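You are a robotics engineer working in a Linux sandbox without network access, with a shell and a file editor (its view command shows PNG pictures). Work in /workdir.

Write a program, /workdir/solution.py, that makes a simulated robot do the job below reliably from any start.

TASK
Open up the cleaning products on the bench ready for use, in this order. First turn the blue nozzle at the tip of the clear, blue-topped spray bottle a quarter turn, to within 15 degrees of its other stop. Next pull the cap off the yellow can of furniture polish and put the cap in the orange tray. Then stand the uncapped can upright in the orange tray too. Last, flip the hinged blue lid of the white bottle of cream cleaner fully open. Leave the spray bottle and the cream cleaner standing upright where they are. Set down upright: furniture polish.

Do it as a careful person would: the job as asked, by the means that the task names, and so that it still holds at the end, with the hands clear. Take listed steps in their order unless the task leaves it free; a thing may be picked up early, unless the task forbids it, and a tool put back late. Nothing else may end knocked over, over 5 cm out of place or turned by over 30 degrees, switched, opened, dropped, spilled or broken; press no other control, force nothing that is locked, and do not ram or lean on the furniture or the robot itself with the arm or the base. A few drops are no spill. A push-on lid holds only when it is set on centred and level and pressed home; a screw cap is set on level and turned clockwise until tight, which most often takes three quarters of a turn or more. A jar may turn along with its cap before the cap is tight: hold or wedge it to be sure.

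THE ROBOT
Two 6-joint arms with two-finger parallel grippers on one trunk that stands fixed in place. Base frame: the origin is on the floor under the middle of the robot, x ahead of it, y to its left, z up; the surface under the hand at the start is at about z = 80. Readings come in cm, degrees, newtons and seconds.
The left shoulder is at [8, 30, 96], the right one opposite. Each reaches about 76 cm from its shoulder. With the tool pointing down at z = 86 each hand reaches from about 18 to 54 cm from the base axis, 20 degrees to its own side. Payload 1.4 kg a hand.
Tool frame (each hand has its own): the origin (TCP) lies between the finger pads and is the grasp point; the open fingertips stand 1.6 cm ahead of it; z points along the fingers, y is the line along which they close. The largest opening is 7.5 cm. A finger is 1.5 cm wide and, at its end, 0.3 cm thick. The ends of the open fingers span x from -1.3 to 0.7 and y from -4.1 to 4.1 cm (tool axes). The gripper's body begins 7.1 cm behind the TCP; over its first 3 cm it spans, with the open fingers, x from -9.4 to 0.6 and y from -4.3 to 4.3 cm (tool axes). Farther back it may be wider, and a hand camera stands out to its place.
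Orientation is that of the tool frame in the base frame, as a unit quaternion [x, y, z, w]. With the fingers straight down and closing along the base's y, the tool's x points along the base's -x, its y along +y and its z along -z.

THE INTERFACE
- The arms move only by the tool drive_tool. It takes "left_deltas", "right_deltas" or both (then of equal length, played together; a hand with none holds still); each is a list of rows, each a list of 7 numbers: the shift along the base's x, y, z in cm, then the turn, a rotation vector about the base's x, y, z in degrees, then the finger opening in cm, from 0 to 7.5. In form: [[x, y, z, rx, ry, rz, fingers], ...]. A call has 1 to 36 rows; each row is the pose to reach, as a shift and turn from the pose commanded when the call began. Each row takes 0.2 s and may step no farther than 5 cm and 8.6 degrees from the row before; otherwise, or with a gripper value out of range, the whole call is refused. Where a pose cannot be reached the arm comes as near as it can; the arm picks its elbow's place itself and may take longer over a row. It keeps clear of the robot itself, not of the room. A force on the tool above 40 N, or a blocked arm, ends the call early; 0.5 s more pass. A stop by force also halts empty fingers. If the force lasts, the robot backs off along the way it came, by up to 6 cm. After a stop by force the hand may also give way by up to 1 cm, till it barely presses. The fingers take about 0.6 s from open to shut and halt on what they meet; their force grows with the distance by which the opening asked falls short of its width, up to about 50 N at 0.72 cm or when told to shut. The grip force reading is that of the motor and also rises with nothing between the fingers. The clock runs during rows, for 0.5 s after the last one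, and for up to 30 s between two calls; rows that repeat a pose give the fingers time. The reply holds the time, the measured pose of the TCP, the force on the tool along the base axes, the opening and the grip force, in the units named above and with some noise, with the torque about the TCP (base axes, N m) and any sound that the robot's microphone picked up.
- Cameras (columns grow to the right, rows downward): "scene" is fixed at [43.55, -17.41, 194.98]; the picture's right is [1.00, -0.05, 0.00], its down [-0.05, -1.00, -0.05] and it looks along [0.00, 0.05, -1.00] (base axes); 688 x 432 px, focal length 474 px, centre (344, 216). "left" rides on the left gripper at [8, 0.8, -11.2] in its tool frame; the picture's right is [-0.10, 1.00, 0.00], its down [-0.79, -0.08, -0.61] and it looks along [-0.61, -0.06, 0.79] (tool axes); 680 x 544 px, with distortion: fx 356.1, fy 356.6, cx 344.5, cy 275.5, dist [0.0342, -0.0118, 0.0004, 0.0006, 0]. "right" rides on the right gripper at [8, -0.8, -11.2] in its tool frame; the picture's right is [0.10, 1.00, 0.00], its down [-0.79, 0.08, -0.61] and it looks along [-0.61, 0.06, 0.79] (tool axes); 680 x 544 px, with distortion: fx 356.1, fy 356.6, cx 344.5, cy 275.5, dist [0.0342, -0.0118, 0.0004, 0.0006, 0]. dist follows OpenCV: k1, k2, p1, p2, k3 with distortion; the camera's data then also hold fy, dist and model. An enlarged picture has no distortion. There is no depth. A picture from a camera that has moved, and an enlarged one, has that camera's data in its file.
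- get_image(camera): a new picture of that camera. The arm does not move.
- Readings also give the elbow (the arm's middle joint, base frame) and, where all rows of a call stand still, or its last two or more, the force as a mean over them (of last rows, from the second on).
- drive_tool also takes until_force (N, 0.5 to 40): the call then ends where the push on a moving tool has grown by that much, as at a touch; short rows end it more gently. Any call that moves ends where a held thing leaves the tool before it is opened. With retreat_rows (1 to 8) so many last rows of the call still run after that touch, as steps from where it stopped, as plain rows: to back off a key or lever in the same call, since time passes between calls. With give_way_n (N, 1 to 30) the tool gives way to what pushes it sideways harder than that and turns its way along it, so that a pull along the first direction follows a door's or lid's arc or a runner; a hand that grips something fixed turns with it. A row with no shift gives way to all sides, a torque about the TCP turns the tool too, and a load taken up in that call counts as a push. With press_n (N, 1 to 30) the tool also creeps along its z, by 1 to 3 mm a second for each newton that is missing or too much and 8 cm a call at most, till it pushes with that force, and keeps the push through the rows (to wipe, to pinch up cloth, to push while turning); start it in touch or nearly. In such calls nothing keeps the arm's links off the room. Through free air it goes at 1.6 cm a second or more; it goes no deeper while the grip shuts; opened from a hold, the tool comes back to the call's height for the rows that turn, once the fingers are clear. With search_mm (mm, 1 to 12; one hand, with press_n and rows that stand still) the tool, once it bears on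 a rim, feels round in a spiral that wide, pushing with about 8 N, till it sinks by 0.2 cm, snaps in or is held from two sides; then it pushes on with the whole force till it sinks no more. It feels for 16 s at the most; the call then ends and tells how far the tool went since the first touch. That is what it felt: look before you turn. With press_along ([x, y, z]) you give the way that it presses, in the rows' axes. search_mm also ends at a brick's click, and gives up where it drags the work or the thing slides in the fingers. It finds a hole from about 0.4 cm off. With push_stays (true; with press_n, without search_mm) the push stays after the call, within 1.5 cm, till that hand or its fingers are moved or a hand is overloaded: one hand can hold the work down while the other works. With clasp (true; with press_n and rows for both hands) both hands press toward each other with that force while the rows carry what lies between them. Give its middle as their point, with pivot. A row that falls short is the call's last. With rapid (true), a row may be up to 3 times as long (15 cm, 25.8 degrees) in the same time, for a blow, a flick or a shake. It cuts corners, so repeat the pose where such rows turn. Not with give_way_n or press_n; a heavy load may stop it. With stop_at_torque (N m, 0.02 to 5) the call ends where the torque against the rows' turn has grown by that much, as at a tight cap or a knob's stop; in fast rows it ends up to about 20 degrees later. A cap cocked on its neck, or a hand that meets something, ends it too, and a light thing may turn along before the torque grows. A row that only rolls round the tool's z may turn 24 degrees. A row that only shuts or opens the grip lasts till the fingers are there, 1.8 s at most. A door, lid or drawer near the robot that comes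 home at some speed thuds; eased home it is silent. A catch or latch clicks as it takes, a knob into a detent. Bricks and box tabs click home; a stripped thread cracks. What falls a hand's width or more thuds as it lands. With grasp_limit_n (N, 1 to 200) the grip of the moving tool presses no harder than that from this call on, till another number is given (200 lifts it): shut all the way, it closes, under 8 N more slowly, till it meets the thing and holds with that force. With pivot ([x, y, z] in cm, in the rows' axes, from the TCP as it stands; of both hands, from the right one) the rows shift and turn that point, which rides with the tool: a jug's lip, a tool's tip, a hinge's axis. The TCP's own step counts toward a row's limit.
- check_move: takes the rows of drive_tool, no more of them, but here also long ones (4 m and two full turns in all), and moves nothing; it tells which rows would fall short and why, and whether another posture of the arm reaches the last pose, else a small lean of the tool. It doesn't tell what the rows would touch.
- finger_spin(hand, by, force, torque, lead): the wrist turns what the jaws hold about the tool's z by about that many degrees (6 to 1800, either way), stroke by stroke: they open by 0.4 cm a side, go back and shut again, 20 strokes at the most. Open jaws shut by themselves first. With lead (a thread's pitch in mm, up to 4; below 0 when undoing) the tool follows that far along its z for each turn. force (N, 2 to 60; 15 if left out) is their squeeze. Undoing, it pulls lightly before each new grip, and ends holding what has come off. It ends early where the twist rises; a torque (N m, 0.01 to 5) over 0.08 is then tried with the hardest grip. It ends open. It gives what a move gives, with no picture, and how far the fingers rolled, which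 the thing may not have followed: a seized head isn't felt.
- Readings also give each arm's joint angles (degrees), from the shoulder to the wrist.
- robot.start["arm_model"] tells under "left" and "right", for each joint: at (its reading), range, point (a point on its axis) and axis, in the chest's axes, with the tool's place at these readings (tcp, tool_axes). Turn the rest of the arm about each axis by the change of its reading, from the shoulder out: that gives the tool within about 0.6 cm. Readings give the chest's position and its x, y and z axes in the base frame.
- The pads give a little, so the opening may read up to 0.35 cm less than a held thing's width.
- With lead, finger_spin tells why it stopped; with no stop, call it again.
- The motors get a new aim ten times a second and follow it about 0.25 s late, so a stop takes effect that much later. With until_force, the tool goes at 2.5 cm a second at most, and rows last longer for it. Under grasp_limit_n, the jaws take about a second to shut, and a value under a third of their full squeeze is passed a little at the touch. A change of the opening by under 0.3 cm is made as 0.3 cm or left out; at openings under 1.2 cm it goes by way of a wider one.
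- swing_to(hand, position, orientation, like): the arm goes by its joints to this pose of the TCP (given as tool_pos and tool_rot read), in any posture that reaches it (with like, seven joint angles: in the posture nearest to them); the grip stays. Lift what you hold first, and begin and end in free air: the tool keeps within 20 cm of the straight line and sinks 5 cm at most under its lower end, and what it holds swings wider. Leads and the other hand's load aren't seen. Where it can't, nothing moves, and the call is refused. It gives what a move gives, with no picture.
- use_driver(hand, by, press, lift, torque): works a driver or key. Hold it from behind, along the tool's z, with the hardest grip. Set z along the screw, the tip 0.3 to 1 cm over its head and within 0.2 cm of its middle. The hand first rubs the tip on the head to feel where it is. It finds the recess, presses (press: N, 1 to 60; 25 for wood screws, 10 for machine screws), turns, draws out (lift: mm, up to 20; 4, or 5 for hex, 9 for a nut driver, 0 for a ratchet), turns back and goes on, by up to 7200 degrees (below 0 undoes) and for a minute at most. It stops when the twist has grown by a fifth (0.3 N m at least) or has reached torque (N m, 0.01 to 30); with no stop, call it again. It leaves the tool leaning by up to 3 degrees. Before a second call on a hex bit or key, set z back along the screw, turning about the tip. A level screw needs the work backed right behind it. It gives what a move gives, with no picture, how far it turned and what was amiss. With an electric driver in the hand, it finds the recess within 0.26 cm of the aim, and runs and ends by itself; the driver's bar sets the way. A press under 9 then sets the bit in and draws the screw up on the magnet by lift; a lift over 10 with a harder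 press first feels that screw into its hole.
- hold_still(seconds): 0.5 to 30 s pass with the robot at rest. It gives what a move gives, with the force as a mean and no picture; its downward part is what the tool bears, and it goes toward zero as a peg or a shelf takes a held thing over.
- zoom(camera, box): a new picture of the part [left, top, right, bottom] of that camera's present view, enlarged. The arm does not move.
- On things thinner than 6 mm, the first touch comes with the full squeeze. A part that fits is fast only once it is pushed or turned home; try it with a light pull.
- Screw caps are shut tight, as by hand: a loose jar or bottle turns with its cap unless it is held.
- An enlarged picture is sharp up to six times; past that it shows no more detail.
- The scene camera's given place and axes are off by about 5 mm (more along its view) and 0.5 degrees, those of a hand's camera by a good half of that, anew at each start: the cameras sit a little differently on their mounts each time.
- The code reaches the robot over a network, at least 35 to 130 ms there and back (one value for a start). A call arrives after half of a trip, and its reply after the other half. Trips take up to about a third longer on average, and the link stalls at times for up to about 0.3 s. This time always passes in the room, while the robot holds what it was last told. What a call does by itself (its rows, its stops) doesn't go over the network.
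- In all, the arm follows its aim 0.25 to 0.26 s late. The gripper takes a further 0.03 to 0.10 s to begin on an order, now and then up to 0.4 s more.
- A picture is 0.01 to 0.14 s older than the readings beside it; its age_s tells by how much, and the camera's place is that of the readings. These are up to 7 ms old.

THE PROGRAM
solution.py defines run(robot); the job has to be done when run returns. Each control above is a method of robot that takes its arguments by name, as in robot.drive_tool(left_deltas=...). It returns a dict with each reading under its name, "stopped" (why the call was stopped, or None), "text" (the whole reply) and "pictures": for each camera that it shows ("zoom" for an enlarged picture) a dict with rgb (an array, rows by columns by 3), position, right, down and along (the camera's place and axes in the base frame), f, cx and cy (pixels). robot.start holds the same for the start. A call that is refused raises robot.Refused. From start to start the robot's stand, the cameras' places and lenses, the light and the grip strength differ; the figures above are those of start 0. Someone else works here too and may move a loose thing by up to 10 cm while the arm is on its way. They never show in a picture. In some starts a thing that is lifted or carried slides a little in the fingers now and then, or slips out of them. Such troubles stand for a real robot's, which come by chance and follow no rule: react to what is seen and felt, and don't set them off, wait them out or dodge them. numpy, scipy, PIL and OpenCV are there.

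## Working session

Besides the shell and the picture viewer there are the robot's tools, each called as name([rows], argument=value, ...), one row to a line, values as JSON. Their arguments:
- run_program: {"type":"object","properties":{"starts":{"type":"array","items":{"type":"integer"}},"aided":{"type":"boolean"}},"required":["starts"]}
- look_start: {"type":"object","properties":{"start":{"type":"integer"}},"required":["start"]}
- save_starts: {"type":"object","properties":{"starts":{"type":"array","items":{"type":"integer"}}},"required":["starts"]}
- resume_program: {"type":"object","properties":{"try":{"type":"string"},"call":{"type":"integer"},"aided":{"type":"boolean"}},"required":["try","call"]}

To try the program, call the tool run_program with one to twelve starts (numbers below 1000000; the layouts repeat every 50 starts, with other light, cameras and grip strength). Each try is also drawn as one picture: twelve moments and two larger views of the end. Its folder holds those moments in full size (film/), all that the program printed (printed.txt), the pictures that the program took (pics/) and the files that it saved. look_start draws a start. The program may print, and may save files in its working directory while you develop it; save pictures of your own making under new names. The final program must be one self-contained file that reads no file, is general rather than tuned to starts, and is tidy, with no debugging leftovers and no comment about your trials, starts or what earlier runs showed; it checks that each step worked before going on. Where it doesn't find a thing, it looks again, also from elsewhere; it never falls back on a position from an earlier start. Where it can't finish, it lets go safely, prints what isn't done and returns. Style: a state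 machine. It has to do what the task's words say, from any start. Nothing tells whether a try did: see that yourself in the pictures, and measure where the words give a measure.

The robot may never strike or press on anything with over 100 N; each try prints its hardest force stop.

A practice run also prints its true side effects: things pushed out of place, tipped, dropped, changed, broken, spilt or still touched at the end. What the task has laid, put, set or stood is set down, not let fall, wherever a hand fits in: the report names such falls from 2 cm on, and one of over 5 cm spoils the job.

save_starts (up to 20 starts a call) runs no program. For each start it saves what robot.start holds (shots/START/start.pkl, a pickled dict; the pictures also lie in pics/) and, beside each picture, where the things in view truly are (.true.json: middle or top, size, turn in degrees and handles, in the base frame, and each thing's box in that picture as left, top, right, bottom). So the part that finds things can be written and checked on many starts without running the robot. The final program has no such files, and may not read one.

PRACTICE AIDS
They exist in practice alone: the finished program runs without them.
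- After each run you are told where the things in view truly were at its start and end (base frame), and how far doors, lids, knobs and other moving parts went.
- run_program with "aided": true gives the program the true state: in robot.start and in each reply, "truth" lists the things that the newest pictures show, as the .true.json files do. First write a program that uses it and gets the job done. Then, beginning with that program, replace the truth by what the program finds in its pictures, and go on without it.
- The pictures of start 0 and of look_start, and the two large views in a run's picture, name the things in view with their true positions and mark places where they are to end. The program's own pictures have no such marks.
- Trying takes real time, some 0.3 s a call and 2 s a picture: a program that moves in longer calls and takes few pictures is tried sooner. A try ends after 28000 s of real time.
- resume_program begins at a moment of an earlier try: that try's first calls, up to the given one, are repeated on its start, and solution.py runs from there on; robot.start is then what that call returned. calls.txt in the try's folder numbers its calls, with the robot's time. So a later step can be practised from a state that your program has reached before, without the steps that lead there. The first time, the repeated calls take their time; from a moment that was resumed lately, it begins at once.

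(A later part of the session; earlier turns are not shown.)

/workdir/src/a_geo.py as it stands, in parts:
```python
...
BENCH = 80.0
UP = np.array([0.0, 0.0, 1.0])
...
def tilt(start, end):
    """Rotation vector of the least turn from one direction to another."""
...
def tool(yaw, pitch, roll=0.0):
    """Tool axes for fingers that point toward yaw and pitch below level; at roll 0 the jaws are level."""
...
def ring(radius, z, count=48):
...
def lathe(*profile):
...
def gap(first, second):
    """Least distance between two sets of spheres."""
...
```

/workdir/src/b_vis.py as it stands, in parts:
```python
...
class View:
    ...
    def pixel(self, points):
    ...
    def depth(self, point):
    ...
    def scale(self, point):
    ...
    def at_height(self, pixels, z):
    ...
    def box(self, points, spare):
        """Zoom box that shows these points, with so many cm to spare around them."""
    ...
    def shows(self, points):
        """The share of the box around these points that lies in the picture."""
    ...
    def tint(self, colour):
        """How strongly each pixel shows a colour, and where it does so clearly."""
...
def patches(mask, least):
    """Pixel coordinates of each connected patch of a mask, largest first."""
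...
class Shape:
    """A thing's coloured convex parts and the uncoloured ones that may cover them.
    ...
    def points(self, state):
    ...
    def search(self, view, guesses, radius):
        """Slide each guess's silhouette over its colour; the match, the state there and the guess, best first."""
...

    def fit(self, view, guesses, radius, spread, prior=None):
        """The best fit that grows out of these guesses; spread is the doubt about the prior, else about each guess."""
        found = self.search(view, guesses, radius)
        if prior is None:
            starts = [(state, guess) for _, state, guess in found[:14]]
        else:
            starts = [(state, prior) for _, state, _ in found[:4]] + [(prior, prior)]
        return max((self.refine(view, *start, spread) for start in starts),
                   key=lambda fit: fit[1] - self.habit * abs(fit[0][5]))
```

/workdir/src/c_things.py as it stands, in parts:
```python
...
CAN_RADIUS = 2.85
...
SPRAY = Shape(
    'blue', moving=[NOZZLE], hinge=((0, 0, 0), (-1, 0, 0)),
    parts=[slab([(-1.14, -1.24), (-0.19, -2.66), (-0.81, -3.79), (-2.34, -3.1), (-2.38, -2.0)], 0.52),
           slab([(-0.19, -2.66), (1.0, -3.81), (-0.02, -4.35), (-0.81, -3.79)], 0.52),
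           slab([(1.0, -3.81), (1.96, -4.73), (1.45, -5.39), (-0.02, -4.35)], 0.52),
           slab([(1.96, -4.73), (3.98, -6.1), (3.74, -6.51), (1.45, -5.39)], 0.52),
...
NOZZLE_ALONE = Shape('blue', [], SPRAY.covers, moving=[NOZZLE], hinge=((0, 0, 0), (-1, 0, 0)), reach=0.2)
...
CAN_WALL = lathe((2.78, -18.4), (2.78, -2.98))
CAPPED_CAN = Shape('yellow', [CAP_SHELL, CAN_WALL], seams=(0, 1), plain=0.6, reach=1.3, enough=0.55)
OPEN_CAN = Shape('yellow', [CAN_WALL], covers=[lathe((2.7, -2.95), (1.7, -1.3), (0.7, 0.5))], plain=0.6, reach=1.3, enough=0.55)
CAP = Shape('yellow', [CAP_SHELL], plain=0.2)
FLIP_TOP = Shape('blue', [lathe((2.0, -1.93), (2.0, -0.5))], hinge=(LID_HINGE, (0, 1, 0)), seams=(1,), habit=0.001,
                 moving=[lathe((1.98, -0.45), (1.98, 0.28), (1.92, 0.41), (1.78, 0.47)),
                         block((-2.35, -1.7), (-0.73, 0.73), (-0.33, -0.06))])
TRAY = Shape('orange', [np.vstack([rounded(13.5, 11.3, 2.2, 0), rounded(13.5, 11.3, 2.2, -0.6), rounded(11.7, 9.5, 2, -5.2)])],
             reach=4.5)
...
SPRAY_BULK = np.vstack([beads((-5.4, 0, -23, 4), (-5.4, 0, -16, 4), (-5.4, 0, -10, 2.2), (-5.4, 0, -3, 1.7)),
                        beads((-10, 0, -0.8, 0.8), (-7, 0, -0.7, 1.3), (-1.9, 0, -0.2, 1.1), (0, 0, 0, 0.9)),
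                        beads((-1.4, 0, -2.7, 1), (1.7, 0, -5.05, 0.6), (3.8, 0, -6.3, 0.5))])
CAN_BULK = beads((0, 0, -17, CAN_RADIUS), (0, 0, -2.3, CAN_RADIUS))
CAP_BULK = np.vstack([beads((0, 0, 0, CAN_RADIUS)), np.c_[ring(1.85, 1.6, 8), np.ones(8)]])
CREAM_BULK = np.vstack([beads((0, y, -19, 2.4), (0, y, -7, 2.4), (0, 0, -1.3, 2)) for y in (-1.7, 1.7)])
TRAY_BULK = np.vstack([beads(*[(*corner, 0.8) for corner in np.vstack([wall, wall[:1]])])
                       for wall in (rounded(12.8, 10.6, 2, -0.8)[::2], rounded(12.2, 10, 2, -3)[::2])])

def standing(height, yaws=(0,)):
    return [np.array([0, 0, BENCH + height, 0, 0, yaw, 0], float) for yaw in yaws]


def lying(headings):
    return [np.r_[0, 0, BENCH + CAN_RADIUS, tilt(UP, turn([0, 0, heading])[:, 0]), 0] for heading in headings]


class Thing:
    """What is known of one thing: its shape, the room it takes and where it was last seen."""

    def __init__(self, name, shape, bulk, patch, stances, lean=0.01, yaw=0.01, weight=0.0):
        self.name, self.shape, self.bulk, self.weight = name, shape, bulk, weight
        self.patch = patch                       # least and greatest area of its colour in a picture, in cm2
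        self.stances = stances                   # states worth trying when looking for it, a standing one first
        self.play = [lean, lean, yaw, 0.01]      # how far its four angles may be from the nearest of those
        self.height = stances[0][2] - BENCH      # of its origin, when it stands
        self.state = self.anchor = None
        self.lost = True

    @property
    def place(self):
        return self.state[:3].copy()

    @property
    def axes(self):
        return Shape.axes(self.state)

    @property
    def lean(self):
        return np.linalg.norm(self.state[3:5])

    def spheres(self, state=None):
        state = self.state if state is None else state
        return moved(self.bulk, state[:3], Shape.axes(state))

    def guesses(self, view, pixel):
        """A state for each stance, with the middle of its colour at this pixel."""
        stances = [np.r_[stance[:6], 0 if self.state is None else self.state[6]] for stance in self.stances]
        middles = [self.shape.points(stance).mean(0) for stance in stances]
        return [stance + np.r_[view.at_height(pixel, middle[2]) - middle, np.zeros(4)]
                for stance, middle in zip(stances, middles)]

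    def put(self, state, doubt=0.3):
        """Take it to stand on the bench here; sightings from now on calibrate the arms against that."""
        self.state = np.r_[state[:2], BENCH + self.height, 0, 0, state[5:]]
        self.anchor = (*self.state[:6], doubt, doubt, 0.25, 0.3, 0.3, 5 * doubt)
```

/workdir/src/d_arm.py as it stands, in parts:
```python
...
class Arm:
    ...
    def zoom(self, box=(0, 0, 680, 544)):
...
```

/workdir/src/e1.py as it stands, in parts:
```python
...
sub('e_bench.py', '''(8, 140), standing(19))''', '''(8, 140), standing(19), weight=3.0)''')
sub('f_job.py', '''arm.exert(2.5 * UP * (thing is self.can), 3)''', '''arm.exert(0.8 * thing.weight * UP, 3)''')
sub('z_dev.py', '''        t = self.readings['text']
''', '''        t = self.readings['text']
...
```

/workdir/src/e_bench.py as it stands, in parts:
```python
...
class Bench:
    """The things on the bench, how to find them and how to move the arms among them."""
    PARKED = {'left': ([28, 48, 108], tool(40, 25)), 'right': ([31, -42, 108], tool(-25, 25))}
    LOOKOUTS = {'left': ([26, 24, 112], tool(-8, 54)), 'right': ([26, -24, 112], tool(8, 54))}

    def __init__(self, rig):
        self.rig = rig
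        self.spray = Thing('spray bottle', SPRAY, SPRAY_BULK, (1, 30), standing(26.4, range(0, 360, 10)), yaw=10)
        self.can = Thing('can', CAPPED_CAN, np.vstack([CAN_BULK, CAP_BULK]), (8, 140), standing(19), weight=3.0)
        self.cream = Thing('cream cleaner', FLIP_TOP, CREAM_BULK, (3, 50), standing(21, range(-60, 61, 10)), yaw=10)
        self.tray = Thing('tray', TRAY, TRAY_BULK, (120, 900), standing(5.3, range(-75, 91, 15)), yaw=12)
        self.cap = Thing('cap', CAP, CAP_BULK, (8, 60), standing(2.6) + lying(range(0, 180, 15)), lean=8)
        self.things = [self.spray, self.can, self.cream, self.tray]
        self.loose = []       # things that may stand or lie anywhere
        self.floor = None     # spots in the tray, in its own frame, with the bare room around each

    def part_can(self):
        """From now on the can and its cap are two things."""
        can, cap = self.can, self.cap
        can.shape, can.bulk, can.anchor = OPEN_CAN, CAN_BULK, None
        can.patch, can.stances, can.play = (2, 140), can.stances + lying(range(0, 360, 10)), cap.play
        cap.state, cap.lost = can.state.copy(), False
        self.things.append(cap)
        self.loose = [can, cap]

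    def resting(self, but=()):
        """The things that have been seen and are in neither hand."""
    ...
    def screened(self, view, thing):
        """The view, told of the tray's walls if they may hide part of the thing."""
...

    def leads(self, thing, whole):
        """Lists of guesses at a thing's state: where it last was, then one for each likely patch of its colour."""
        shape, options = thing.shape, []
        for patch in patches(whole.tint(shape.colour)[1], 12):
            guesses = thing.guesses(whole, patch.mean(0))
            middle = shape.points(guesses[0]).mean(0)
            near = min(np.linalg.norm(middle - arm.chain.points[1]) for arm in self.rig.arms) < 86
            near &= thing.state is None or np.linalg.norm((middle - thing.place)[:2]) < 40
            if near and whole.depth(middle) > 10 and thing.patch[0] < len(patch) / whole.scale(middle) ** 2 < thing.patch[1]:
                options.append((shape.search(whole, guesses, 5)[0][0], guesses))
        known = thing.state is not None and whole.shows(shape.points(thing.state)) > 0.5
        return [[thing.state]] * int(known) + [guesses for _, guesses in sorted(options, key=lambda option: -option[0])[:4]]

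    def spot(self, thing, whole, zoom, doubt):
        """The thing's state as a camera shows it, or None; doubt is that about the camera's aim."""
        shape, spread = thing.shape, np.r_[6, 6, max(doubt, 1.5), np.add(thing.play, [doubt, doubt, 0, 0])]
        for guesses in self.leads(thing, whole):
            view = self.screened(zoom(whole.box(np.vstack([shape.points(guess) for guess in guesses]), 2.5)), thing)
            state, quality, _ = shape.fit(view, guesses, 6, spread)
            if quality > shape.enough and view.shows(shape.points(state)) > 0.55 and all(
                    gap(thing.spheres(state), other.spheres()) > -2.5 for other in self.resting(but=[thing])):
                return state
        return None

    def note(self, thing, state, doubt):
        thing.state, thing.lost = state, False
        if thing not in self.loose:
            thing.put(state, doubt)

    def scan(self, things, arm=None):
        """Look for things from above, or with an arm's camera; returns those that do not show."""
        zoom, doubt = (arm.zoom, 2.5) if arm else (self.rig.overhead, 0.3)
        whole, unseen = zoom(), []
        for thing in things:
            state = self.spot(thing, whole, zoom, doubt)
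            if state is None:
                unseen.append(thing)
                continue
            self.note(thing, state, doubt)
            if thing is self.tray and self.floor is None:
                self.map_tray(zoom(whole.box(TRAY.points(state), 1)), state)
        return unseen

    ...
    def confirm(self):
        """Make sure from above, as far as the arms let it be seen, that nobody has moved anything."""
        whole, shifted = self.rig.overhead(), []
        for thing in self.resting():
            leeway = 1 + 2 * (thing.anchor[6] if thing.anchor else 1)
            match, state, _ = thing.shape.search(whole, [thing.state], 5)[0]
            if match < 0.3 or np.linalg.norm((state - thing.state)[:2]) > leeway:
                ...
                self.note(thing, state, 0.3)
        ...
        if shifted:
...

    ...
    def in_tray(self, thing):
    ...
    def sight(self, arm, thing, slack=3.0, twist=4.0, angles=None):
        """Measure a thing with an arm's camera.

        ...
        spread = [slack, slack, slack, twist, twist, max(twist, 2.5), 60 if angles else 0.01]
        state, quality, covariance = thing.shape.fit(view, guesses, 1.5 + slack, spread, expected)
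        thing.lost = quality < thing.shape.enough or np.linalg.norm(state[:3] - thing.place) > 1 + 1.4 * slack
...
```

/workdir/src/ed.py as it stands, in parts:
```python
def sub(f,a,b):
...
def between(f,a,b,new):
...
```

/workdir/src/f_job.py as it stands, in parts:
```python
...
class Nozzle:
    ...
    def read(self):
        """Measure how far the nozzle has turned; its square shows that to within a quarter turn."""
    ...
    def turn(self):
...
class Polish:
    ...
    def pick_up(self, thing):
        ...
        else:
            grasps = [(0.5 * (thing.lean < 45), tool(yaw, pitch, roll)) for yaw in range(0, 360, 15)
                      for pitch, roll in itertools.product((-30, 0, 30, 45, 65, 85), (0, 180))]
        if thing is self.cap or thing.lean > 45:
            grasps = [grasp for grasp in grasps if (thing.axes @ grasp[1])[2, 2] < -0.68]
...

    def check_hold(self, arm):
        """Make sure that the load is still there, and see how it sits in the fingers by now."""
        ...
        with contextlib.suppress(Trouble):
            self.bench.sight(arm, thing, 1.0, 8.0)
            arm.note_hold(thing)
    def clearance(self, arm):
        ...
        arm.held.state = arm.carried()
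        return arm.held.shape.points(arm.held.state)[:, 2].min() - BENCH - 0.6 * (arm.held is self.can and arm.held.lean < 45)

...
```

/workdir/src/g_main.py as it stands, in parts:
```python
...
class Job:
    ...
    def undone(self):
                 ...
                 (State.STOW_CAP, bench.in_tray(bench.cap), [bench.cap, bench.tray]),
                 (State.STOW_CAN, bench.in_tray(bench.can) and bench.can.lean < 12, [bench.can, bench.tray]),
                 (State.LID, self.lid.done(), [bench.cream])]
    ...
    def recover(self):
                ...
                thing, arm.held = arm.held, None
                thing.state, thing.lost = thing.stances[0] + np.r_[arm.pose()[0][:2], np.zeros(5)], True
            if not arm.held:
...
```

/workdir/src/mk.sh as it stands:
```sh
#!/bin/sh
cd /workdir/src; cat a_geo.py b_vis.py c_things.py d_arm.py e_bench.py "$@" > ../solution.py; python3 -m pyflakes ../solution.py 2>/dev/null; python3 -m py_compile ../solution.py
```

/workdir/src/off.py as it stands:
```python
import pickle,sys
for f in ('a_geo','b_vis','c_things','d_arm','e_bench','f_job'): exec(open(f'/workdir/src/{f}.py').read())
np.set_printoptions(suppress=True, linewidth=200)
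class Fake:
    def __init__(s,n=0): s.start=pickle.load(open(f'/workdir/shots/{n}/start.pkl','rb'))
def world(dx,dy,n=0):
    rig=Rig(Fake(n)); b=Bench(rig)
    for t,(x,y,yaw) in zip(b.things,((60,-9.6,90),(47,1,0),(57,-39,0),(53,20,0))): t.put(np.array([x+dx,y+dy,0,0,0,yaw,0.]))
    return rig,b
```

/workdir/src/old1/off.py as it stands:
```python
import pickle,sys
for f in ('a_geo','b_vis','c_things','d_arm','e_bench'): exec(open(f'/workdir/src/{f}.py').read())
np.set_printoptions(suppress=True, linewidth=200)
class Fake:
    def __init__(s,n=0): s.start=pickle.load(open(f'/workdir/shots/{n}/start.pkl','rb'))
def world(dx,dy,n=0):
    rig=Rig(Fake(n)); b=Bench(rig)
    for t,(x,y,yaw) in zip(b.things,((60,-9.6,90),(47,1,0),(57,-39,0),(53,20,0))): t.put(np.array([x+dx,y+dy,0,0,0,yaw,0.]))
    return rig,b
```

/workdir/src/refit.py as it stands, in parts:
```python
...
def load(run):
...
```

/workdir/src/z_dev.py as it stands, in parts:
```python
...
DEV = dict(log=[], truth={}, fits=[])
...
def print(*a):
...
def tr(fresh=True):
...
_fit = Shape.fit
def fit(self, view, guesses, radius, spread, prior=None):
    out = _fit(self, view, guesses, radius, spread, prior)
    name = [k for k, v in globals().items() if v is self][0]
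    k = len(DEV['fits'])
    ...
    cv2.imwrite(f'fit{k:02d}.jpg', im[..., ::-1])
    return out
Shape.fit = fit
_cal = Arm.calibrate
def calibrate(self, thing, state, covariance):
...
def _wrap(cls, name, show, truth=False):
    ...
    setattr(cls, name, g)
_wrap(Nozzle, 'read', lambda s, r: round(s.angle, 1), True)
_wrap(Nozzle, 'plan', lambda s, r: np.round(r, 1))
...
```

View /workdir/pics/s.png

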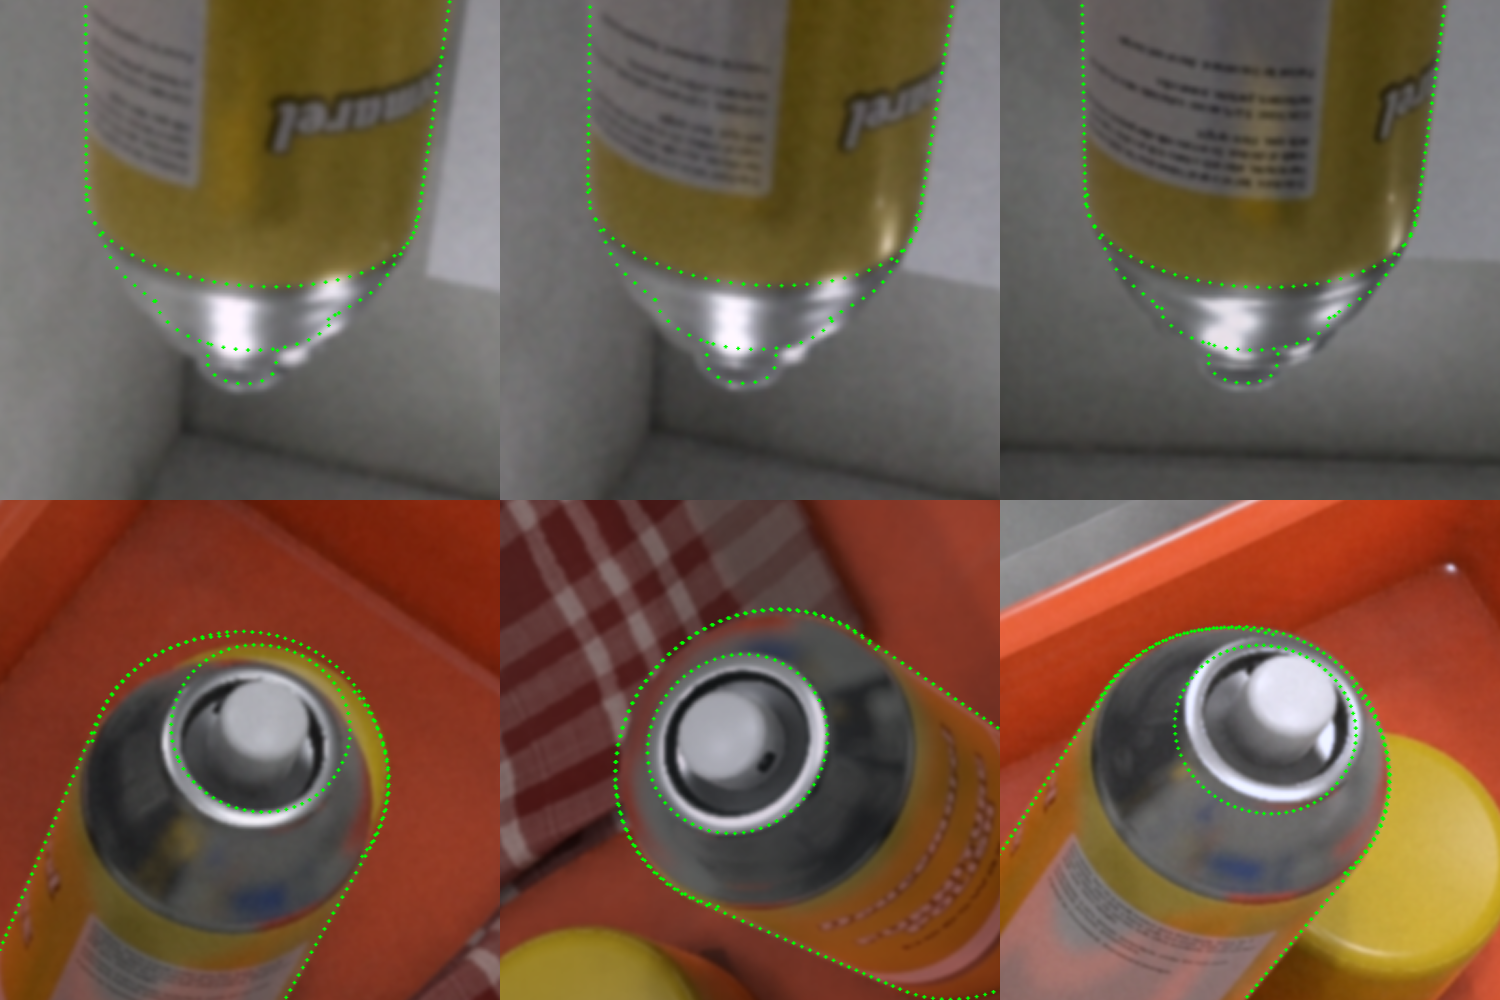

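```bash
cd /workdir/src; cat > t10.py <<'E'
exec(open('/workdir/src/refit.py').read().split("if __name__")[0])
import glob
from multiprocessing import Pool
W=CAN_WALL
DOME=lathe((2.72,-2.95),(2.3,-1.85),(1.5,-0.8))
CUP=lathe((1.53,-0.8),(1.53,-0.5)); BTN=lathe((0.78,-0.5),(0.75,0.6))
def S(reach,plain=.6,seams=(0,2)): return Shape('yellow',[W,DOME,CUP],covers=[BTN],seams=seams,plain=plain,reach=reach)
V=[('old',OPEN_CAN),('.7',S(.7)),('.7s',S(.7,seams=(0,1,2))),('1.2s',S(1.2,seams=(0,1,2))),('1.2s p1',S(1.2,1,seams=(0,1,2))),('1.2 p1',S(1.2,1)),
 ('btn',Shape('yellow',[W,DOME,CUP,BTN],seams=(0,1,2,3),plain=.8,reach=1))]
def job(run):
    F=load(run); rows=[]; top=[]
    for i,f in enumerate(F):
        if f['name']!='OPEN_CAN': continue
        T=f['truth'].get('furniture polish can',{})
        if T.get('tilt')>3: continue
        if f['v'].camera=='scene':
            if len(f['guesses'])>1 or top: continue
            prior=f['guesses'][0].copy(); prior[3:5]=0; prior[2]=99.4
            for n,sh in V:
                o=sh.fit(f['v'],[prior],6,[6,6,.5,.3,.3,.01,.01],prior); top.append('%.2f %.1f'%(o[1],np.linalg.norm((o[0][:3]-prior[:3])[:2])))
            print(run,i,' | '.join(top)); continue
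        if f['prior'] is None or f['v'].camera!='right': continue
        prior=f['prior'].copy()
        if np.linalg.norm(prior[3:5])>3.5: continue
        r=[]
        for n,sh in V:
            o=sh.fit(f['v'],[prior],2.5,[1,1,1,1.5,1.5,2.5,.01],prior)
            r.append((o[1],np.linalg.norm(o[0][:3]-prior[:3]),np.linalg.norm(o[0][3:5])))
        rows.append(r)
    return rows
runs=[r.split('/')[-1] for r in sorted(glob.glob('/workdir/runs/02[78]*')+glob.glob('/workdir/runs/033*'))]
R=np.array(sum(Pool(2).map(job,runs),[]))
for k,v in enumerate(V): print(v[0],'q low',np.sort(R[:,k,0])[:5].round(2),'med %.2f'%np.median(R[:,k,0]),'d',np.sort(R[:,k,1])[-5:].round(1),'med %.2f'%np.median(R[:,k,1]),'lean',np.sort(R[:,k,2])[-4:].round(1))
E
OMP_NUM_THREADS=1 python3 t10.py
```

```text
028_start27 54 0.74 0.5 | 0.74 0.2 | 0.75 0.2 | 0.74 0.2 | 0.75 0.2 | 0.74 0.2 | 0.73 0.2
028_start4 59 0.51 6.6 | 0.50 5.9 | 0.54 5.8 | 0.53 6.1 | 0.64 6.0 | 0.60 5.9 | 0.60 6.0
028_start109 113 0.67 0.5 | 0.73 0.2 | 0.72 0.3 | 0.72 0.3 | 0.74 0.3 | 0.74 0.2 | 0.72 0.3
028_start250 58 0.60 1.0 | 0.81 0.8 | 0.79 0.8 | 0.79 0.8 | 0.81 0.8 | 0.81 0.8 | 0.81 0.8
033_start103 51 0.39 1.5 | 0.68 0.2 | 0.70 0.2 | 0.36 5.8 | 0.39 5.8 | 0.45 5.8 | 0.41 5.8
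033_start109 63 0.78 0.3 | 0.51 0.4 | 0.45 0.4 | 0.75 0.2 | 0.76 0.2 | 0.75 0.2 | 0.74 0.2
old q low [0.46 0.47 0.53 0.54 0.59] med 0.70 d [0.6 0.7 1.2 1.7 2.5] med 0.17 lean [1.  1.4 1.6 1.9]
.7 q low [0.46 0.5  0.52 0.52 0.52] med 0.64 d [0.6 0.6 0.6 1.7 1.9] med 0.22 lean [1.  1.3 1.6 2. ]
.7s q low [0.46 0.48 0.52 0.52 0.53] med 0.63 d [0.6 0.6 0.6 1.7 1.9] med 0.21 lean [1.  1.3 1.6 2. ]
1.2s q low [0.46 0.48 0.52 0.52 0.54] med 0.63 d [0.6 0.6 1.7 2.  2.5] med 0.20 lean [1.  1.3 1.6 2. ]
1.2s p1 q low [0.48 0.49 0.51 0.53 0.53] med 0.64 d [0.8 1.  1.7 2.1 2.5] med 0.21 lean [1.  1.3 1.6 2. ]
1.2 p1 q low [0.49 0.5  0.51 0.53 0.53] med 0.64 d [0.8 1.1 1.7 1.9 2.5] med 0.19 lean [1.  1.3 1.6 1.9]
btn q low [0.48 0.49 0.51 0.52 0.53] med 0.63 d [0.6 0.7 0.8 1.7 1.9] med 0.22 lean [1.  1.3 1.6 2. ]
```

```bash
cd /workdir/src; cat > e3.py <<'E'
from ed import *
sub('c_things.py', '''OPEN_CAN = Shape('yellow', [CAN_WALL], covers=[lathe((2.7, -2.95), (1.7, -1.3), (0.7, 0.5))], plain=0.6, reach=1.3, enough=0.55)
''', '''OPEN_CAN = Shape('yellow', [CAN_WALL, lathe((2.72, -2.95), (2.3, -1.85), (1.5, -0.8)), lathe((1.53, -0.8), (1.53, -0.5))],
                 covers=[lathe((0.78, -0.5), (0.75, 0.6))], seams=(0, 1, 2), plain=0.6, reach=0.7, enough=0.45)
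''')
between('c_things.py', 'def standing(', 'class Thing', '''def standing(height, yaws=(0,)):
    return [np.array([0, 0, BENCH + height, 0, 0, yaw, 0], float) for yaw in yaws]


def lying(headings):
    return [np.r_[0, 0, BENCH + CAN_RADIUS, tilt(UP, turn([0, 0, heading])[:, 0]), 0] for heading in headings]


def stands(state):
    return np.linalg.norm(state[3:5]) < 30


''')
between('c_things.py', '    def __init__(self, name, shape, bulk, patch', '        self.state = self.anchor = None', '''    def __init__(self, name, shape, bulk, patch, stances, yaw=0.01, weight=0.0):
        self.name, self.shape, self.bulk, self.weight = name, shape, bulk, weight
        self.patch = patch                       # least and greatest area of its colour in a picture, in cm2
        self.stances = stances                   # lists of states worth trying when looking for it, standing ones first
        self.yaw = yaw                           # how far its yaw may be from the nearest of those
        self.height = stances[0][0][2] - BENCH   # of its origin, when it stands
''')
between('c_things.py', '    @property\n    def lean', '    def spheres', '''    @property
    def stands(self):
        return stands(self.state)

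''')
between('c_things.py', '    def guesses(', '    def put(', '''    def guesses(self, stances, view, pixel):
        """A state for each of these stances, with the middle of its colour at this pixel."""
        stances = [np.r_[stance[:6], 0 if self.state is None else self.state[6]] for stance in stances]
        middles = [self.shape.points(stance).mean(0) for stance in stances]
        return [stance + np.r_[view.at_height(pixel, middle[2]) - middle, np.zeros(4)]
                for stance, middle in zip(stances, middles)]

''')
between('e_bench.py', "        self.spray = Thing(", "        self.things = [", '''        self.spray = Thing('spray bottle', SPRAY, SPRAY_BULK, (1, 30), [standing(26.4, range(0, 360, 10))], yaw=10)
        self.can = Thing('can', CAPPED_CAN, np.vstack([CAN_BULK, CAP_BULK]), (8, 140), [standing(19)], weight=3.0)
        self.cream = Thing('cream cleaner', FLIP_TOP, CREAM_BULK, (3, 50), [standing(21, range(-60, 61, 10))], yaw=10)
        self.tray = Thing('tray', TRAY, TRAY_BULK, (120, 900), [standing(5.3, range(-75, 91, 15))], yaw=12)
        self.cap = Thing('cap', CAP, CAP_BULK, (8, 60), [standing(2.6), lying(range(0, 180, 15))])
''')
sub('e_bench.py', "can.patch, can.stances, can.play = (2, 140), can.stances + lying(range(0, 360, 10)), cap.play", "can.patch, can.stances = (2, 140), can.stances + [lying(range(0, 360, 10))]")
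between('e_bench.py', "    def leads(", "    def scan(", '''    def leads(self, thing, whole):
        """Lists of guesses at a thing's state, one for each likely patch of its colour and way of resting."""
        shape, options = thing.shape, []
        for patch, stances in itertools.product(patches(whole.tint(shape.colour)[1], 12), thing.stances):
            guesses = thing.guesses(stances, whole, patch.mean(0))
            middle = shape.points(guesses[0]).mean(0)
            near = min(np.linalg.norm(middle - arm.chain.points[1]) for arm in self.rig.arms) < 86
            near &= thing.state is None or np.linalg.norm((middle - thing.place)[:2]) < 40
            if near and whole.depth(middle) > 10 and thing.patch[0] < len(patch) / whole.scale(middle) ** 2 < thing.patch[1]:
                options.append((shape.search(whole, guesses, 5)[0][0], guesses))
        return [guesses for _, guesses in sorted(options, key=lambda option: -option[0])[:4 * len(thing.stances)]]

    def examine(self, thing, guesses, whole, zoom, doubt):
        """How well the thing fits near these guesses in an enlarged picture, and its state there."""
        shape, lean = thing.shape, doubt + (0 if stands(guesses[0]) else 8)
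        view = self.screened(zoom(whole.box(np.vstack([shape.points(guess) for guess in guesses]), 2.5)), thing)
        others = self.resting(but=[thing])
        for state, quality, _ in shape.fit(view, guesses, 6, [6, 6, max(doubt, 1.5), lean, lean, thing.yaw, 0.01]):
            if view.shows(shape.points(state)) > 0.55 and all(
                    gap(thing.spheres(state), other.spheres()) > -1.5 - doubt / 2 for other in others):
                return quality, state
        return 0.0, None

    def spot(self, thing, whole, zoom, doubt):
        """The thing's state as a camera shows it, or None; doubt is that about the camera's aim."""
        best = 0.0, None
        if thing.state is not None and whole.shows(thing.shape.points(thing.state)) > 0.5:
            best = self.examine(thing, [thing.state], whole, zoom, doubt)
        for guesses in self.leads(thing, whole) if best[0] < self.CONVINCING else []:
            best = max(best, self.examine(thing, guesses, whole, zoom, doubt), key=lambda fit: fit[0])
            if best[0] > self.CONVINCING + 0.1:
                break
        return best[1] if best[0] > self.CONVINCING else None

    def note(self, thing, state, doubt):
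        thing.state, thing.lost = state, False
        if thing not in self.loose:
            thing.put(state, doubt)

''')
sub('e_bench.py', """[112], tool(8, 54))}
""".replace('[112]','112]'), """112], tool(8, 54))}
    CONVINCING = 0.6      # the share of an outline that has to fit where a thing is not known to be
""")
sub('e_bench.py', "        for thing in self.resting():\n            leeway", "        for thing in self.resting(but=[self.can] * self.in_tray(self.can)):\n            leeway")
sub('e_bench.py', "thing.shape.fit(view, guesses, 1.5 + slack, spread, expected)", "thing.shape.fit(view, guesses, 1.5 + slack, spread, expected)[0]")
between('b_vis.py', "    def fit(self", "key=lambda fit: fit[1] - self.habit", '''    def fit(self, view, guesses, radius, spread, prior=None):
        """The fits that grow out of these guesses, best first; spread is the doubt about the prior, else about each guess."""
        found = self.search(view, guesses, radius)[:14 if prior is None else 4]
        starts = [(state, guess if prior is None else prior) for _, state, guess in found]
        if prior is not None or len(guesses) == 1:
            middle = guesses[0] if prior is None else prior
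            shifts = np.vstack([np.zeros(3), ring(self.reach, 0, 6 * (prior is None)) @ view.axes])
            starts += [(middle + np.r_[shift, np.zeros(4)], middle) for shift in shifts]
        return sorted((self.refine(view, *start, spread) for start in starts),
                      ''')
sub('b_vis.py', "key=lambda fit: fit[1] - self.habit * abs(fit[0][5]))", "key=lambda fit: self.habit * abs(fit[0][5]) - fit[1])")
sub('f_job.py', "grasps = [(0.5 * (thing.lean < 45), tool", "grasps = [(0.5 * thing.stands, tool")
sub('f_job.py', "if thing is self.cap or thing.lean > 45:", "if thing is self.cap or not thing.stands:")
sub('f_job.py', "(arm.held is self.can and arm.held.lean < 45)", "(arm.held is self.can and arm.held.stands)")
sub('f_job.py', "self.bench.sight(arm, thing, 1.0, 8.0)", "self.bench.sight(arm, thing, 1.0, self.play(thing))")
sub('f_job.py', '''    def check_hold(''', '''    def play(self, thing):
        """How far a load's lean is left to the camera; the can's label can mimic a lean."""
        return 1.5 if thing is self.can else 8.0

    def check_hold(''')
sub('g_main.py', "bench.can.lean < 12", "bench.can.stands")
sub('g_main.py', "thing.stances[0] + np.r_", "thing.stances[0][0] + np.r_")
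sub('z_dev.py', "    out = _fit(self, view, guesses, radius, spread, prior)\n", "    outs = _fit(self, view, guesses, radius, spread, prior); out = outs[0]\n")
sub('z_dev.py', "    return out\nShape.fit = fit\n", '''    return outs
Shape.fit = fit
_refine = NOZZLE_ALONE.refine
def refine(view, state, prior, spread):
    if state[6] == 0:
        tr(); DEV['fits'].append(dict(name='NOZZLE_ALONE', prior=prior, view=dict(view.__dict__, rgb=view.rgb.astype(np.float16)), spread=spread, truth=dict(DEV['truth'])))
    return _refine(view, state, prior, spread)
NOZZLE_ALONE.refine = refine
''')
sub('z_dev.py', "_wrap(Nozzle, 'read', lambda s, r: round(s.angle, 1), True)", "_wrap(Nozzle, 'read', lambda s, r: f\"{s.angle:.1f}({DEV['truth'].get('blue nozzle', {}).get('now')})\")")
E
python3 e3.py; grep -n "\.lean\|\.play" *_*.py | grep -v dbg; ./mk.sh f_job.py g_main.py z_dev.py
```

```text
f_job.py:238:            self.bench.sight(arm, thing, 1.0, self.play(thing))
f_job.py:288:        self.bench.sight(arm, thing, 1.0, self.play(thing))
```

run_program(starts=[305,316,337,348,359,381], aided=true)

```text
start 305: the program ran to its end; ended at 207 s after 200 calls; force stops 0; side effects: none; picture: runs/034_start305/film.png
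truly, at the start (base frame, cm): blue nozzle middle [60.0, -9.6, 106.4], turned to 0.0 degrees (shut 0.0, open 90.0); furniture polish can middle [47.0, 1.0, 89.7], turned -90.0 degrees; tray top [53.0, 20.0, 80.4], turned 0.0 degrees; cream cleaner flip lid middle [57.0, -39.0, 101.0], turned to -0.0 degrees (shut 0.0, open 150.0); plastic tray middle [53.0, 20.0, 82.6], turned 0.0 degrees; cream cleaner middle [57.0, -39.0, 90.3], turned -90.0 degrees; checked cloth middle [58.4, 21.0, 80.7], its own corners [[64.6, 27.7, 80.9], [64.2, 28.0, 81.0], [64.4, 26.2, 81.3], [63.9, 26.1, 81.3]], 26% lying open; blue-topped spray bottle middle [60.0, -15.0, 90.7], turned -90.0 degrees; spray head middle [60.0, -14.8, 94.1], turned -90.0 degrees; lid middle [47.0, 1.0, 99.0], turned -90.0 degrees; top drawer middle [64.0, 37.0, 68.6], slid to 0.0 (shut 0.0, open 47.5); blue trigger middle [60.0, -9.5, 102.8], turned to -0.0 degrees (shut 0.0, open 30.0); second drawer middle [64.0, 37.0, 56.4], slid to 0.0 (shut 0.0, open 47.5); sponge middle [84.0, -31.0, 81.6]
truly, at the end (base frame, cm): blue nozzle middle [60.1, -9.5, 106.4], turned to 86.3 degrees (shut 0.0, open 90.0); furniture polish can middle [47.1, 15.4, 90.1], turned -94.0 degrees; cream cleaner flip lid middle [57.0, -39.0, 101.0], turned to -0.0 degrees (shut 0.0, open 150.0); lid middle [46.7, 21.9, 83.0], turned -60.0 degrees; plastic tray middle [53.0, 20.0, 82.6], turned 0.0 degrees; checked cloth middle [58.4, 21.0, 80.7], its own corners [[64.6, 27.7, 80.9], [64.2, 28.0, 81.0], [64.4, 26.2, 81.3], [63.9, 26.1, 81.3]], 26% lying open; blue trigger middle [60.1, -9.4, 102.8], turned to -0.0 degrees (shut 0.0, open 30.0); blue-topped spray bottle middle [60.0, -14.8, 90.7], turned -91.0 degrees; spray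 head middle [60.0, -14.6, 94.1], turned -91.0 degrees; top drawer middle [64.0, 37.0, 68.6], slid to 0.0 (shut 0.0, open 47.5)
truly, parts that move: blue nozzle turns from 0 (shut) to 90 (open) degrees: 0 at the start, 0 to 86.4 on the way, 86.3 at the end; cream cleaner flip lid turns from 0 (shut) to 150 (open) degrees: -0 at the start, -0 to -0 on the way, -0 at the end; top drawer slides from 0 (shut) to 475 (open) mm: 0 at the start, 0 to 0 on the way, 0 at the end; blue trigger turns from 0 (shut) to 30 (open) degrees: -0 at the start, -0 to -0 on the way, -0 at the end; second drawer slides from 0 (shut) to 475 (open) mm: 0 at the start, 0 to 0 on the way, 0 at the end

start 316: the program ran to its end; ended at 273 s after 247 calls; force stops 0; side effects: polish tipped; picture: runs/034_start316/film.png
truly, at the start (base frame, cm): blue nozzle middle [65.0, -9.6, 106.4], turned to 0.0 degrees (shut 0.0, open 90.0); furniture polish can middle [52.0, 1.0, 89.7], turned -90.0 degrees; tray top [58.0, 20.0, 80.4], turned 0.0 degrees; cream cleaner flip lid middle [62.0, -39.0, 101.0], turned to -0.0 degrees (shut 0.0, open 150.0); plastic tray middle [58.0, 20.0, 82.6], turned 0.0 degrees; cream cleaner middle [62.0, -39.0, 90.3], turned -90.0 degrees; checked cloth middle [63.4, 21.0, 80.7], its own corners [[69.6, 27.7, 80.9], [69.2, 28.0, 81.0], [69.4, 26.2, 81.3], [68.9, 26.1, 81.3]], 26% lying open; blue-topped spray bottle middle [65.0, -15.0, 90.7], turned -90.0 degrees; lid middle [52.0, 1.0, 99.0], turned -90.0 degrees; spray head middle [65.0, -14.8, 94.1], turned -90.0 degrees; blue trigger middle [65.0, -9.5, 102.8], turned to -0.0 degrees (shut 0.0, open 30.0); top drawer middle [69.0, 37.0, 68.6], slid to 0.0 (shut 0.0, open 47.5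); second drawer middle [69.0, 37.0, 56.4], slid to 0.0 (shut 0.0, open 47.5)
truly, at the end (base frame, cm): blue nozzle middle [65.0, -9.3, 106.4], turned to 80.4 degrees (shut 0.0, open 90.0); furniture polish can middle [45.6, -9.2, 82.9], turned -31.0 degrees; tray top [58.0, 20.0, 80.4], turned 0.0 degrees; cream cleaner flip lid middle [62.0, -39.0, 101.0], turned to -0.0 degrees (shut 0.0, open 150.0); cream cleaner middle [62.0, -39.0, 90.3], turned -90.0 degrees; lid middle [53.1, 23.9, 83.0], turned -95.0 degrees; spray head middle [64.9, -14.5, 94.1], turned -90.0 degrees
truly, parts that move: blue nozzle turns from 0 (shut) to 90 (open) degrees: 0 at the start, 0 to 80.4 on the way, 80.4 at the end; cream cleaner flip lid turns from 0 (shut) to 150 (open) degrees: -0 at the start, -0 to -0 on the way, -0 at the end; blue trigger turns from 0 (shut) to 30 (open) degrees: -0 at the start, -0 to -0 on the way, -0 at the end; top drawer slides from 0 (shut) to 475 (open) mm: 0 at the start, 0 to 0 on the way, 0 at the end; second drawer slides from 0 (shut) to 475 (open) mm: 0 at the start, 0 to 0 on the way, 0 at the end

start 337: the program ran to its end; ended at 246 s after 227 calls; force stops 0; side effects: none; picture: runs/034_start337/film.png
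truly, at the start (base frame, cm): blue nozzle middle [55.0, -4.6, 106.4], turned to 0.0 degrees (shut 0.0, open 90.0); furniture polish can middle [42.0, 6.0, 89.7], turned -90.0 degrees; tray top [48.0, 25.0, 80.4], turned 0.0 degrees; cream cleaner flip lid middle [52.0, -34.0, 101.0], turned to -0.0 degrees (shut 0.0, open 150.0); plastic tray middle [48.0, 25.0, 82.6], turned 0.0 degrees; cream cleaner middle [52.0, -34.0, 90.3], turned -90.0 degrees; checked cloth middle [53.4, 26.0, 80.7], its own corners [[59.6, 32.7, 80.9], [59.2, 33.0, 81.0], [59.4, 31.2, 81.3], [58.9, 31.1, 81.3]], 26% lying open; blue-topped spray bottle middle [55.0, -10.0, 90.7], turned -90.0 degrees; lid middle [42.0, 6.0, 99.0], turned -90.0 degrees; spray head middle [55.0, -9.8, 94.1], turned -90.0 degrees; blue trigger middle [55.0, -4.5, 102.8], turned to -0.0 degrees (shut 0.0, open 30.0); measuring jug middle [82.5, 20.0, 87.2], turned 110.0 degrees
truly, at the end (base frame, cm): blue nozzle middle [55.3, -4.2, 106.4], turned to 90.0 degrees (shut 0.0, open 90.0); furniture polish can middle [42.2, 21.0, 90.1], turned -89.0 degrees; tray top [48.0, 25.0, 80.4], turned 0.0 degrees; cream cleaner flip lid middle [52.0, -34.0, 101.0], turned to -0.0 degrees (shut 0.0, open 150.0); lid middle [43.1, 27.8, 83.0], turned -85.0 degrees; plastic tray middle [48.0, 25.0, 82.6], turned 0.0 degrees; checked cloth middle [53.4, 26.0, 80.7], its own corners [[59.6, 32.7, 80.9], [59.2, 33.0, 81.0], [59.4, 31.2, 81.3], [58.9, 31.1, 81.3]], 26% lying open; blue trigger middle [55.3, -4.1, 102.8], turned to -0.0 degrees (shut 0.0, open 30.0); blue-topped spray bottle middle [55.0, -9.6, 90.7], turned -94.0 degrees; spray head middle [55.0, -9.3, 94.1], turned -94.0 degrees; measuring jug middle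 [82.5, 20.0, 87.2], turned 110.0 degrees
truly, parts that move: blue nozzle turns from 0 (shut) to 90 (open) degrees: 0 at the start, 0 to 90 on the way, 90 at the end; cream cleaner flip lid turns from 0 (shut) to 150 (open) degrees: -0 at the start, -0 to -0 on the way, -0 at the end; blue trigger turns from 0 (shut) to 30 (open) degrees: -0 at the start, -0 to -0 on the way, -0 at the end

start 348: the program ran to its end; ended at 243 s after 225 calls; force stops 0; side effects: none; picture: runs/034_start348/film.png
truly, at the start (base frame, cm): blue nozzle middle [60.0, -4.6, 106.4], turned to 0.0 degrees (shut 0.0, open 90.0); furniture polish can middle [47.0, 6.0, 89.7], turned -90.0 degrees; tray top [53.0, 25.0, 80.4], turned 0.0 degrees; cream cleaner flip lid middle [57.0, -34.0, 101.0], turned to -0.0 degrees (shut 0.0, open 150.0); plastic tray middle [53.0, 25.0, 82.6], turned 0.0 degrees; cream cleaner middle [57.0, -34.0, 90.3], turned -90.0 degrees; checked cloth middle [58.4, 26.0, 80.7], its own corners [[64.6, 32.7, 80.9], [64.2, 33.0, 81.0], [64.4, 31.2, 81.3], [63.9, 31.1, 81.3]], 26% lying open; lid middle [47.0, 6.0, 99.0], turned -90.0 degrees; blue-topped spray bottle middle [60.0, -10.0, 90.7], turned -90.0 degrees; spray head middle [60.0, -9.8, 94.1], turned -90.0 degrees; blue trigger middle [60.0, -4.5, 102.8], turned to -0.0 degrees (shut 0.0, open 30.0); second drawer middle [64.0, 42.0, 56.4], slid to 0.0 (shut 0.0, open 47.5); sponge middle [84.0, -26.0, 81.6]
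truly, at the end (base frame, cm): blue nozzle middle [60.2, -4.3, 106.4], turned to 89.9 degrees (shut 0.0, open 90.0); furniture polish can middle [48.2, 20.3, 90.1], turned -93.0 degrees; tray top [53.0, 25.0, 80.4], turned 0.0 degrees; cream cleaner flip lid middle [57.0, -34.0, 101.0], turned to -0.0 degrees (shut 0.0, open 150.0); lid middle [47.5, 26.8, 83.0], turned -60.0 degrees; plastic tray middle [53.0, 25.0, 82.6], turned 0.0 degrees; checked cloth middle [58.4, 26.0, 80.7], its own corners [[64.6, 32.7, 80.9], [64.2, 33.0, 81.0], [64.4, 31.2, 81.3], [63.9, 31.1, 81.3]], 26% lying open; blue trigger middle [60.2, -4.2, 102.8], turned to -0.0 degrees (shut 0.0, open 30.0); blue-topped spray bottle middle [59.9, -9.7, 90.7], turned -93.0 degrees; spray head middle [59.9, -9.4, 94.1], turned -93.0 degrees
truly, parts that move: blue nozzle turns from 0 (shut) to 90 (open) degrees: 0 at the start, 0 to 90 on the way, 89.9 at the end; cream cleaner flip lid turns from 0 (shut) to 150 (open) degrees: -0 at the start, -0 to -0 on the way, -0 at the end; blue trigger turns from 0 (shut) to 30 (open) degrees: -0 at the start, -0 to -0 on the way, -0 at the end; second drawer slides from 0 (shut) to 475 (open) mm: 0 at the start, 0 to 0 on the way, 0 at the end

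start 359: the program ran to its end; ended at 219 s after 241 calls; force stops 0; side effects: none; picture: runs/034_start359/film.png
truly, at the start (base frame, cm): blue nozzle middle [55.0, 0.4, 106.4], turned to 0.0 degrees (shut 0.0, open 90.0); furniture polish can middle [42.0, 11.0, 89.7], turned -90.0 degrees; tray top [48.0, 30.0, 80.4], turned 0.0 degrees; cream cleaner flip lid middle [52.0, -29.0, 101.0], turned to -0.0 degrees (shut 0.0, open 150.0); plastic tray middle [48.0, 30.0, 82.6], turned 0.0 degrees; checked cloth middle [53.4, 31.0, 80.7], its own corners [[59.6, 37.7, 80.9], [59.2, 38.0, 81.0], [59.4, 36.2, 81.3], [58.9, 36.1, 81.3]], 26% lying open; cream cleaner middle [52.0, -29.0, 90.3], turned -90.0 degrees; lid middle [42.0, 11.0, 99.0], turned -90.0 degrees; blue-topped spray bottle middle [55.0, -5.0, 90.7], turned -90.0 degrees; blue trigger middle [55.0, 0.5, 102.8], turned to -0.0 degrees (shut 0.0, open 30.0); spray head middle [55.0, -4.8, 94.1], turned -90.0 degrees
truly, at the end (base frame, cm): blue nozzle middle [55.5, 0.5, 106.4], turned to 83.3 degrees (shut 0.0, open 90.0); furniture polish can middle [42.0, 26.6, 90.1], turned -80.0 degrees; tray top [48.0, 30.0, 80.4], turned 0.0 degrees; cream cleaner flip lid middle [52.0, -29.0, 101.0], turned to -0.0 degrees (shut 0.0, open 150.0); plastic tray middle [48.0, 30.0, 82.6], turned 0.0 degrees; lid middle [40.9, 33.3, 83.0], turned -71.0 degrees; checked cloth middle [53.4, 31.0, 80.7], its own corners [[59.6, 37.7, 80.9], [59.2, 38.0, 81.0], [59.4, 36.2, 81.3], [58.9, 36.1, 81.3]], 26% lying open; blue trigger middle [55.5, 0.6, 102.8], turned to -0.0 degrees (shut 0.0, open 30.0); blue-topped spray bottle middle [55.4, -4.8, 90.7], turned -91.0 degrees; spray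 head middle [55.4, -4.6, 94.1], turned -91.0 degrees
truly, parts that move: blue nozzle turns from 0 (shut) to 90 (open) degrees: 0 at the start, 0 to 83.3 on the way, 83.3 at the end; cream cleaner flip lid turns from 0 (shut) to 150 (open) degrees: -0 at the start, -0 to -0 on the way, -0 at the end; blue trigger turns from 0 (shut) to 30 (open) degrees: -0 at the start, -0 to -0 on the way, -0 at the end

start 381: the program ran to its end; ended at 238 s after 221 calls; force stops 0; side effects: none; picture: runs/034_start381/film.png
truly, at the start (base frame, cm): blue nozzle middle [65.0, 0.4, 106.4], turned to 0.0 degrees (shut 0.0, open 90.0); furniture polish can middle [52.0, 11.0, 89.7], turned -90.0 degrees; tray top [58.0, 30.0, 80.4], turned 0.0 degrees; cream cleaner flip lid middle [62.0, -29.0, 101.0], turned to -0.0 degrees (shut 0.0, open 150.0); plastic tray middle [58.0, 30.0, 82.6], turned 0.0 degrees; cream cleaner middle [62.0, -29.0, 90.3], turned -90.0 degrees; checked cloth middle [63.4, 31.0, 80.7], its own corners [[69.6, 37.7, 80.9], [69.2, 38.0, 81.0], [69.4, 36.2, 81.3], [68.9, 36.1, 81.3]], 26% lying open; lid middle [52.0, 11.0, 99.0], turned -90.0 degrees; blue-topped spray bottle middle [65.0, -5.0, 90.7], turned -90.0 degrees; top drawer middle [69.0, 47.0, 68.6], slid to 0.0 (shut 0.0, open 47.5); spray head middle [65.0, -4.8, 94.1], turned -90.0 degrees; blue trigger middle [65.0, 0.5, 102.8], turned to -0.0 degrees (shut 0.0, open 30.0)
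truly, at the end (base frame, cm): blue nozzle middle [65.5, 0.8, 106.4], turned to 84.4 degrees (shut 0.0, open 90.0); furniture polish can middle [53.3, 25.4, 90.1], turned -85.0 degrees; tray top [58.4, 30.0, 80.4], turned 0.0 degrees; cream cleaner flip lid middle [62.0, -29.0, 101.0], turned to -0.0 degrees (shut 0.0, open 150.0); lid middle [51.1, 32.2, 83.0], turned -48.0 degrees; plastic tray middle [58.4, 30.0, 82.6], turned 0.0 degrees; checked cloth middle [63.8, 31.0, 80.7], its own corners [[70.0, 37.7, 81.0], [69.6, 38.0, 81.0], [69.8, 36.2, 81.3], [69.3, 36.1, 81.3]], 26% lying open; blue trigger middle [65.6, 0.9, 102.8], turned to -0.0 degrees (shut 0.0, open 30.0); blue-topped spray bottle middle [65.1, -4.6, 90.7], turned -94.0 degrees; spray head middle [65.1, -4.3, 94.1], turned -94.0 degrees; top drawer middle [69.0, 47.0, 68.6], slid to 0.0 (shut 0.0, open 47.5); measuring jug middle [92.5, 25.0, 87.2], turned 110.0 degrees
truly, parts that move: blue nozzle turns from 0 (shut) to 90 (open) degrees: 0 at the start, 0 to 84.4 on the way, 84.4 at the end; cream cleaner flip lid turns from 0 (shut) to 150 (open) degrees: -0 at the start, -0 to -0 on the way, -0 at the end; top drawer slides from 0 (shut) to 475 (open) mm: 0 at the start, 0 to 0 on the way, 0 at the end; blue trigger turns from 0 (shut) to 30 (open) degrees: -0 at the start, -0 to -0 on the way, -0 at the end; second drawer slides from 0 (shut) to 475 (open) mm: 0 at the start, 0 to 0 on the way, 0 at the end
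```

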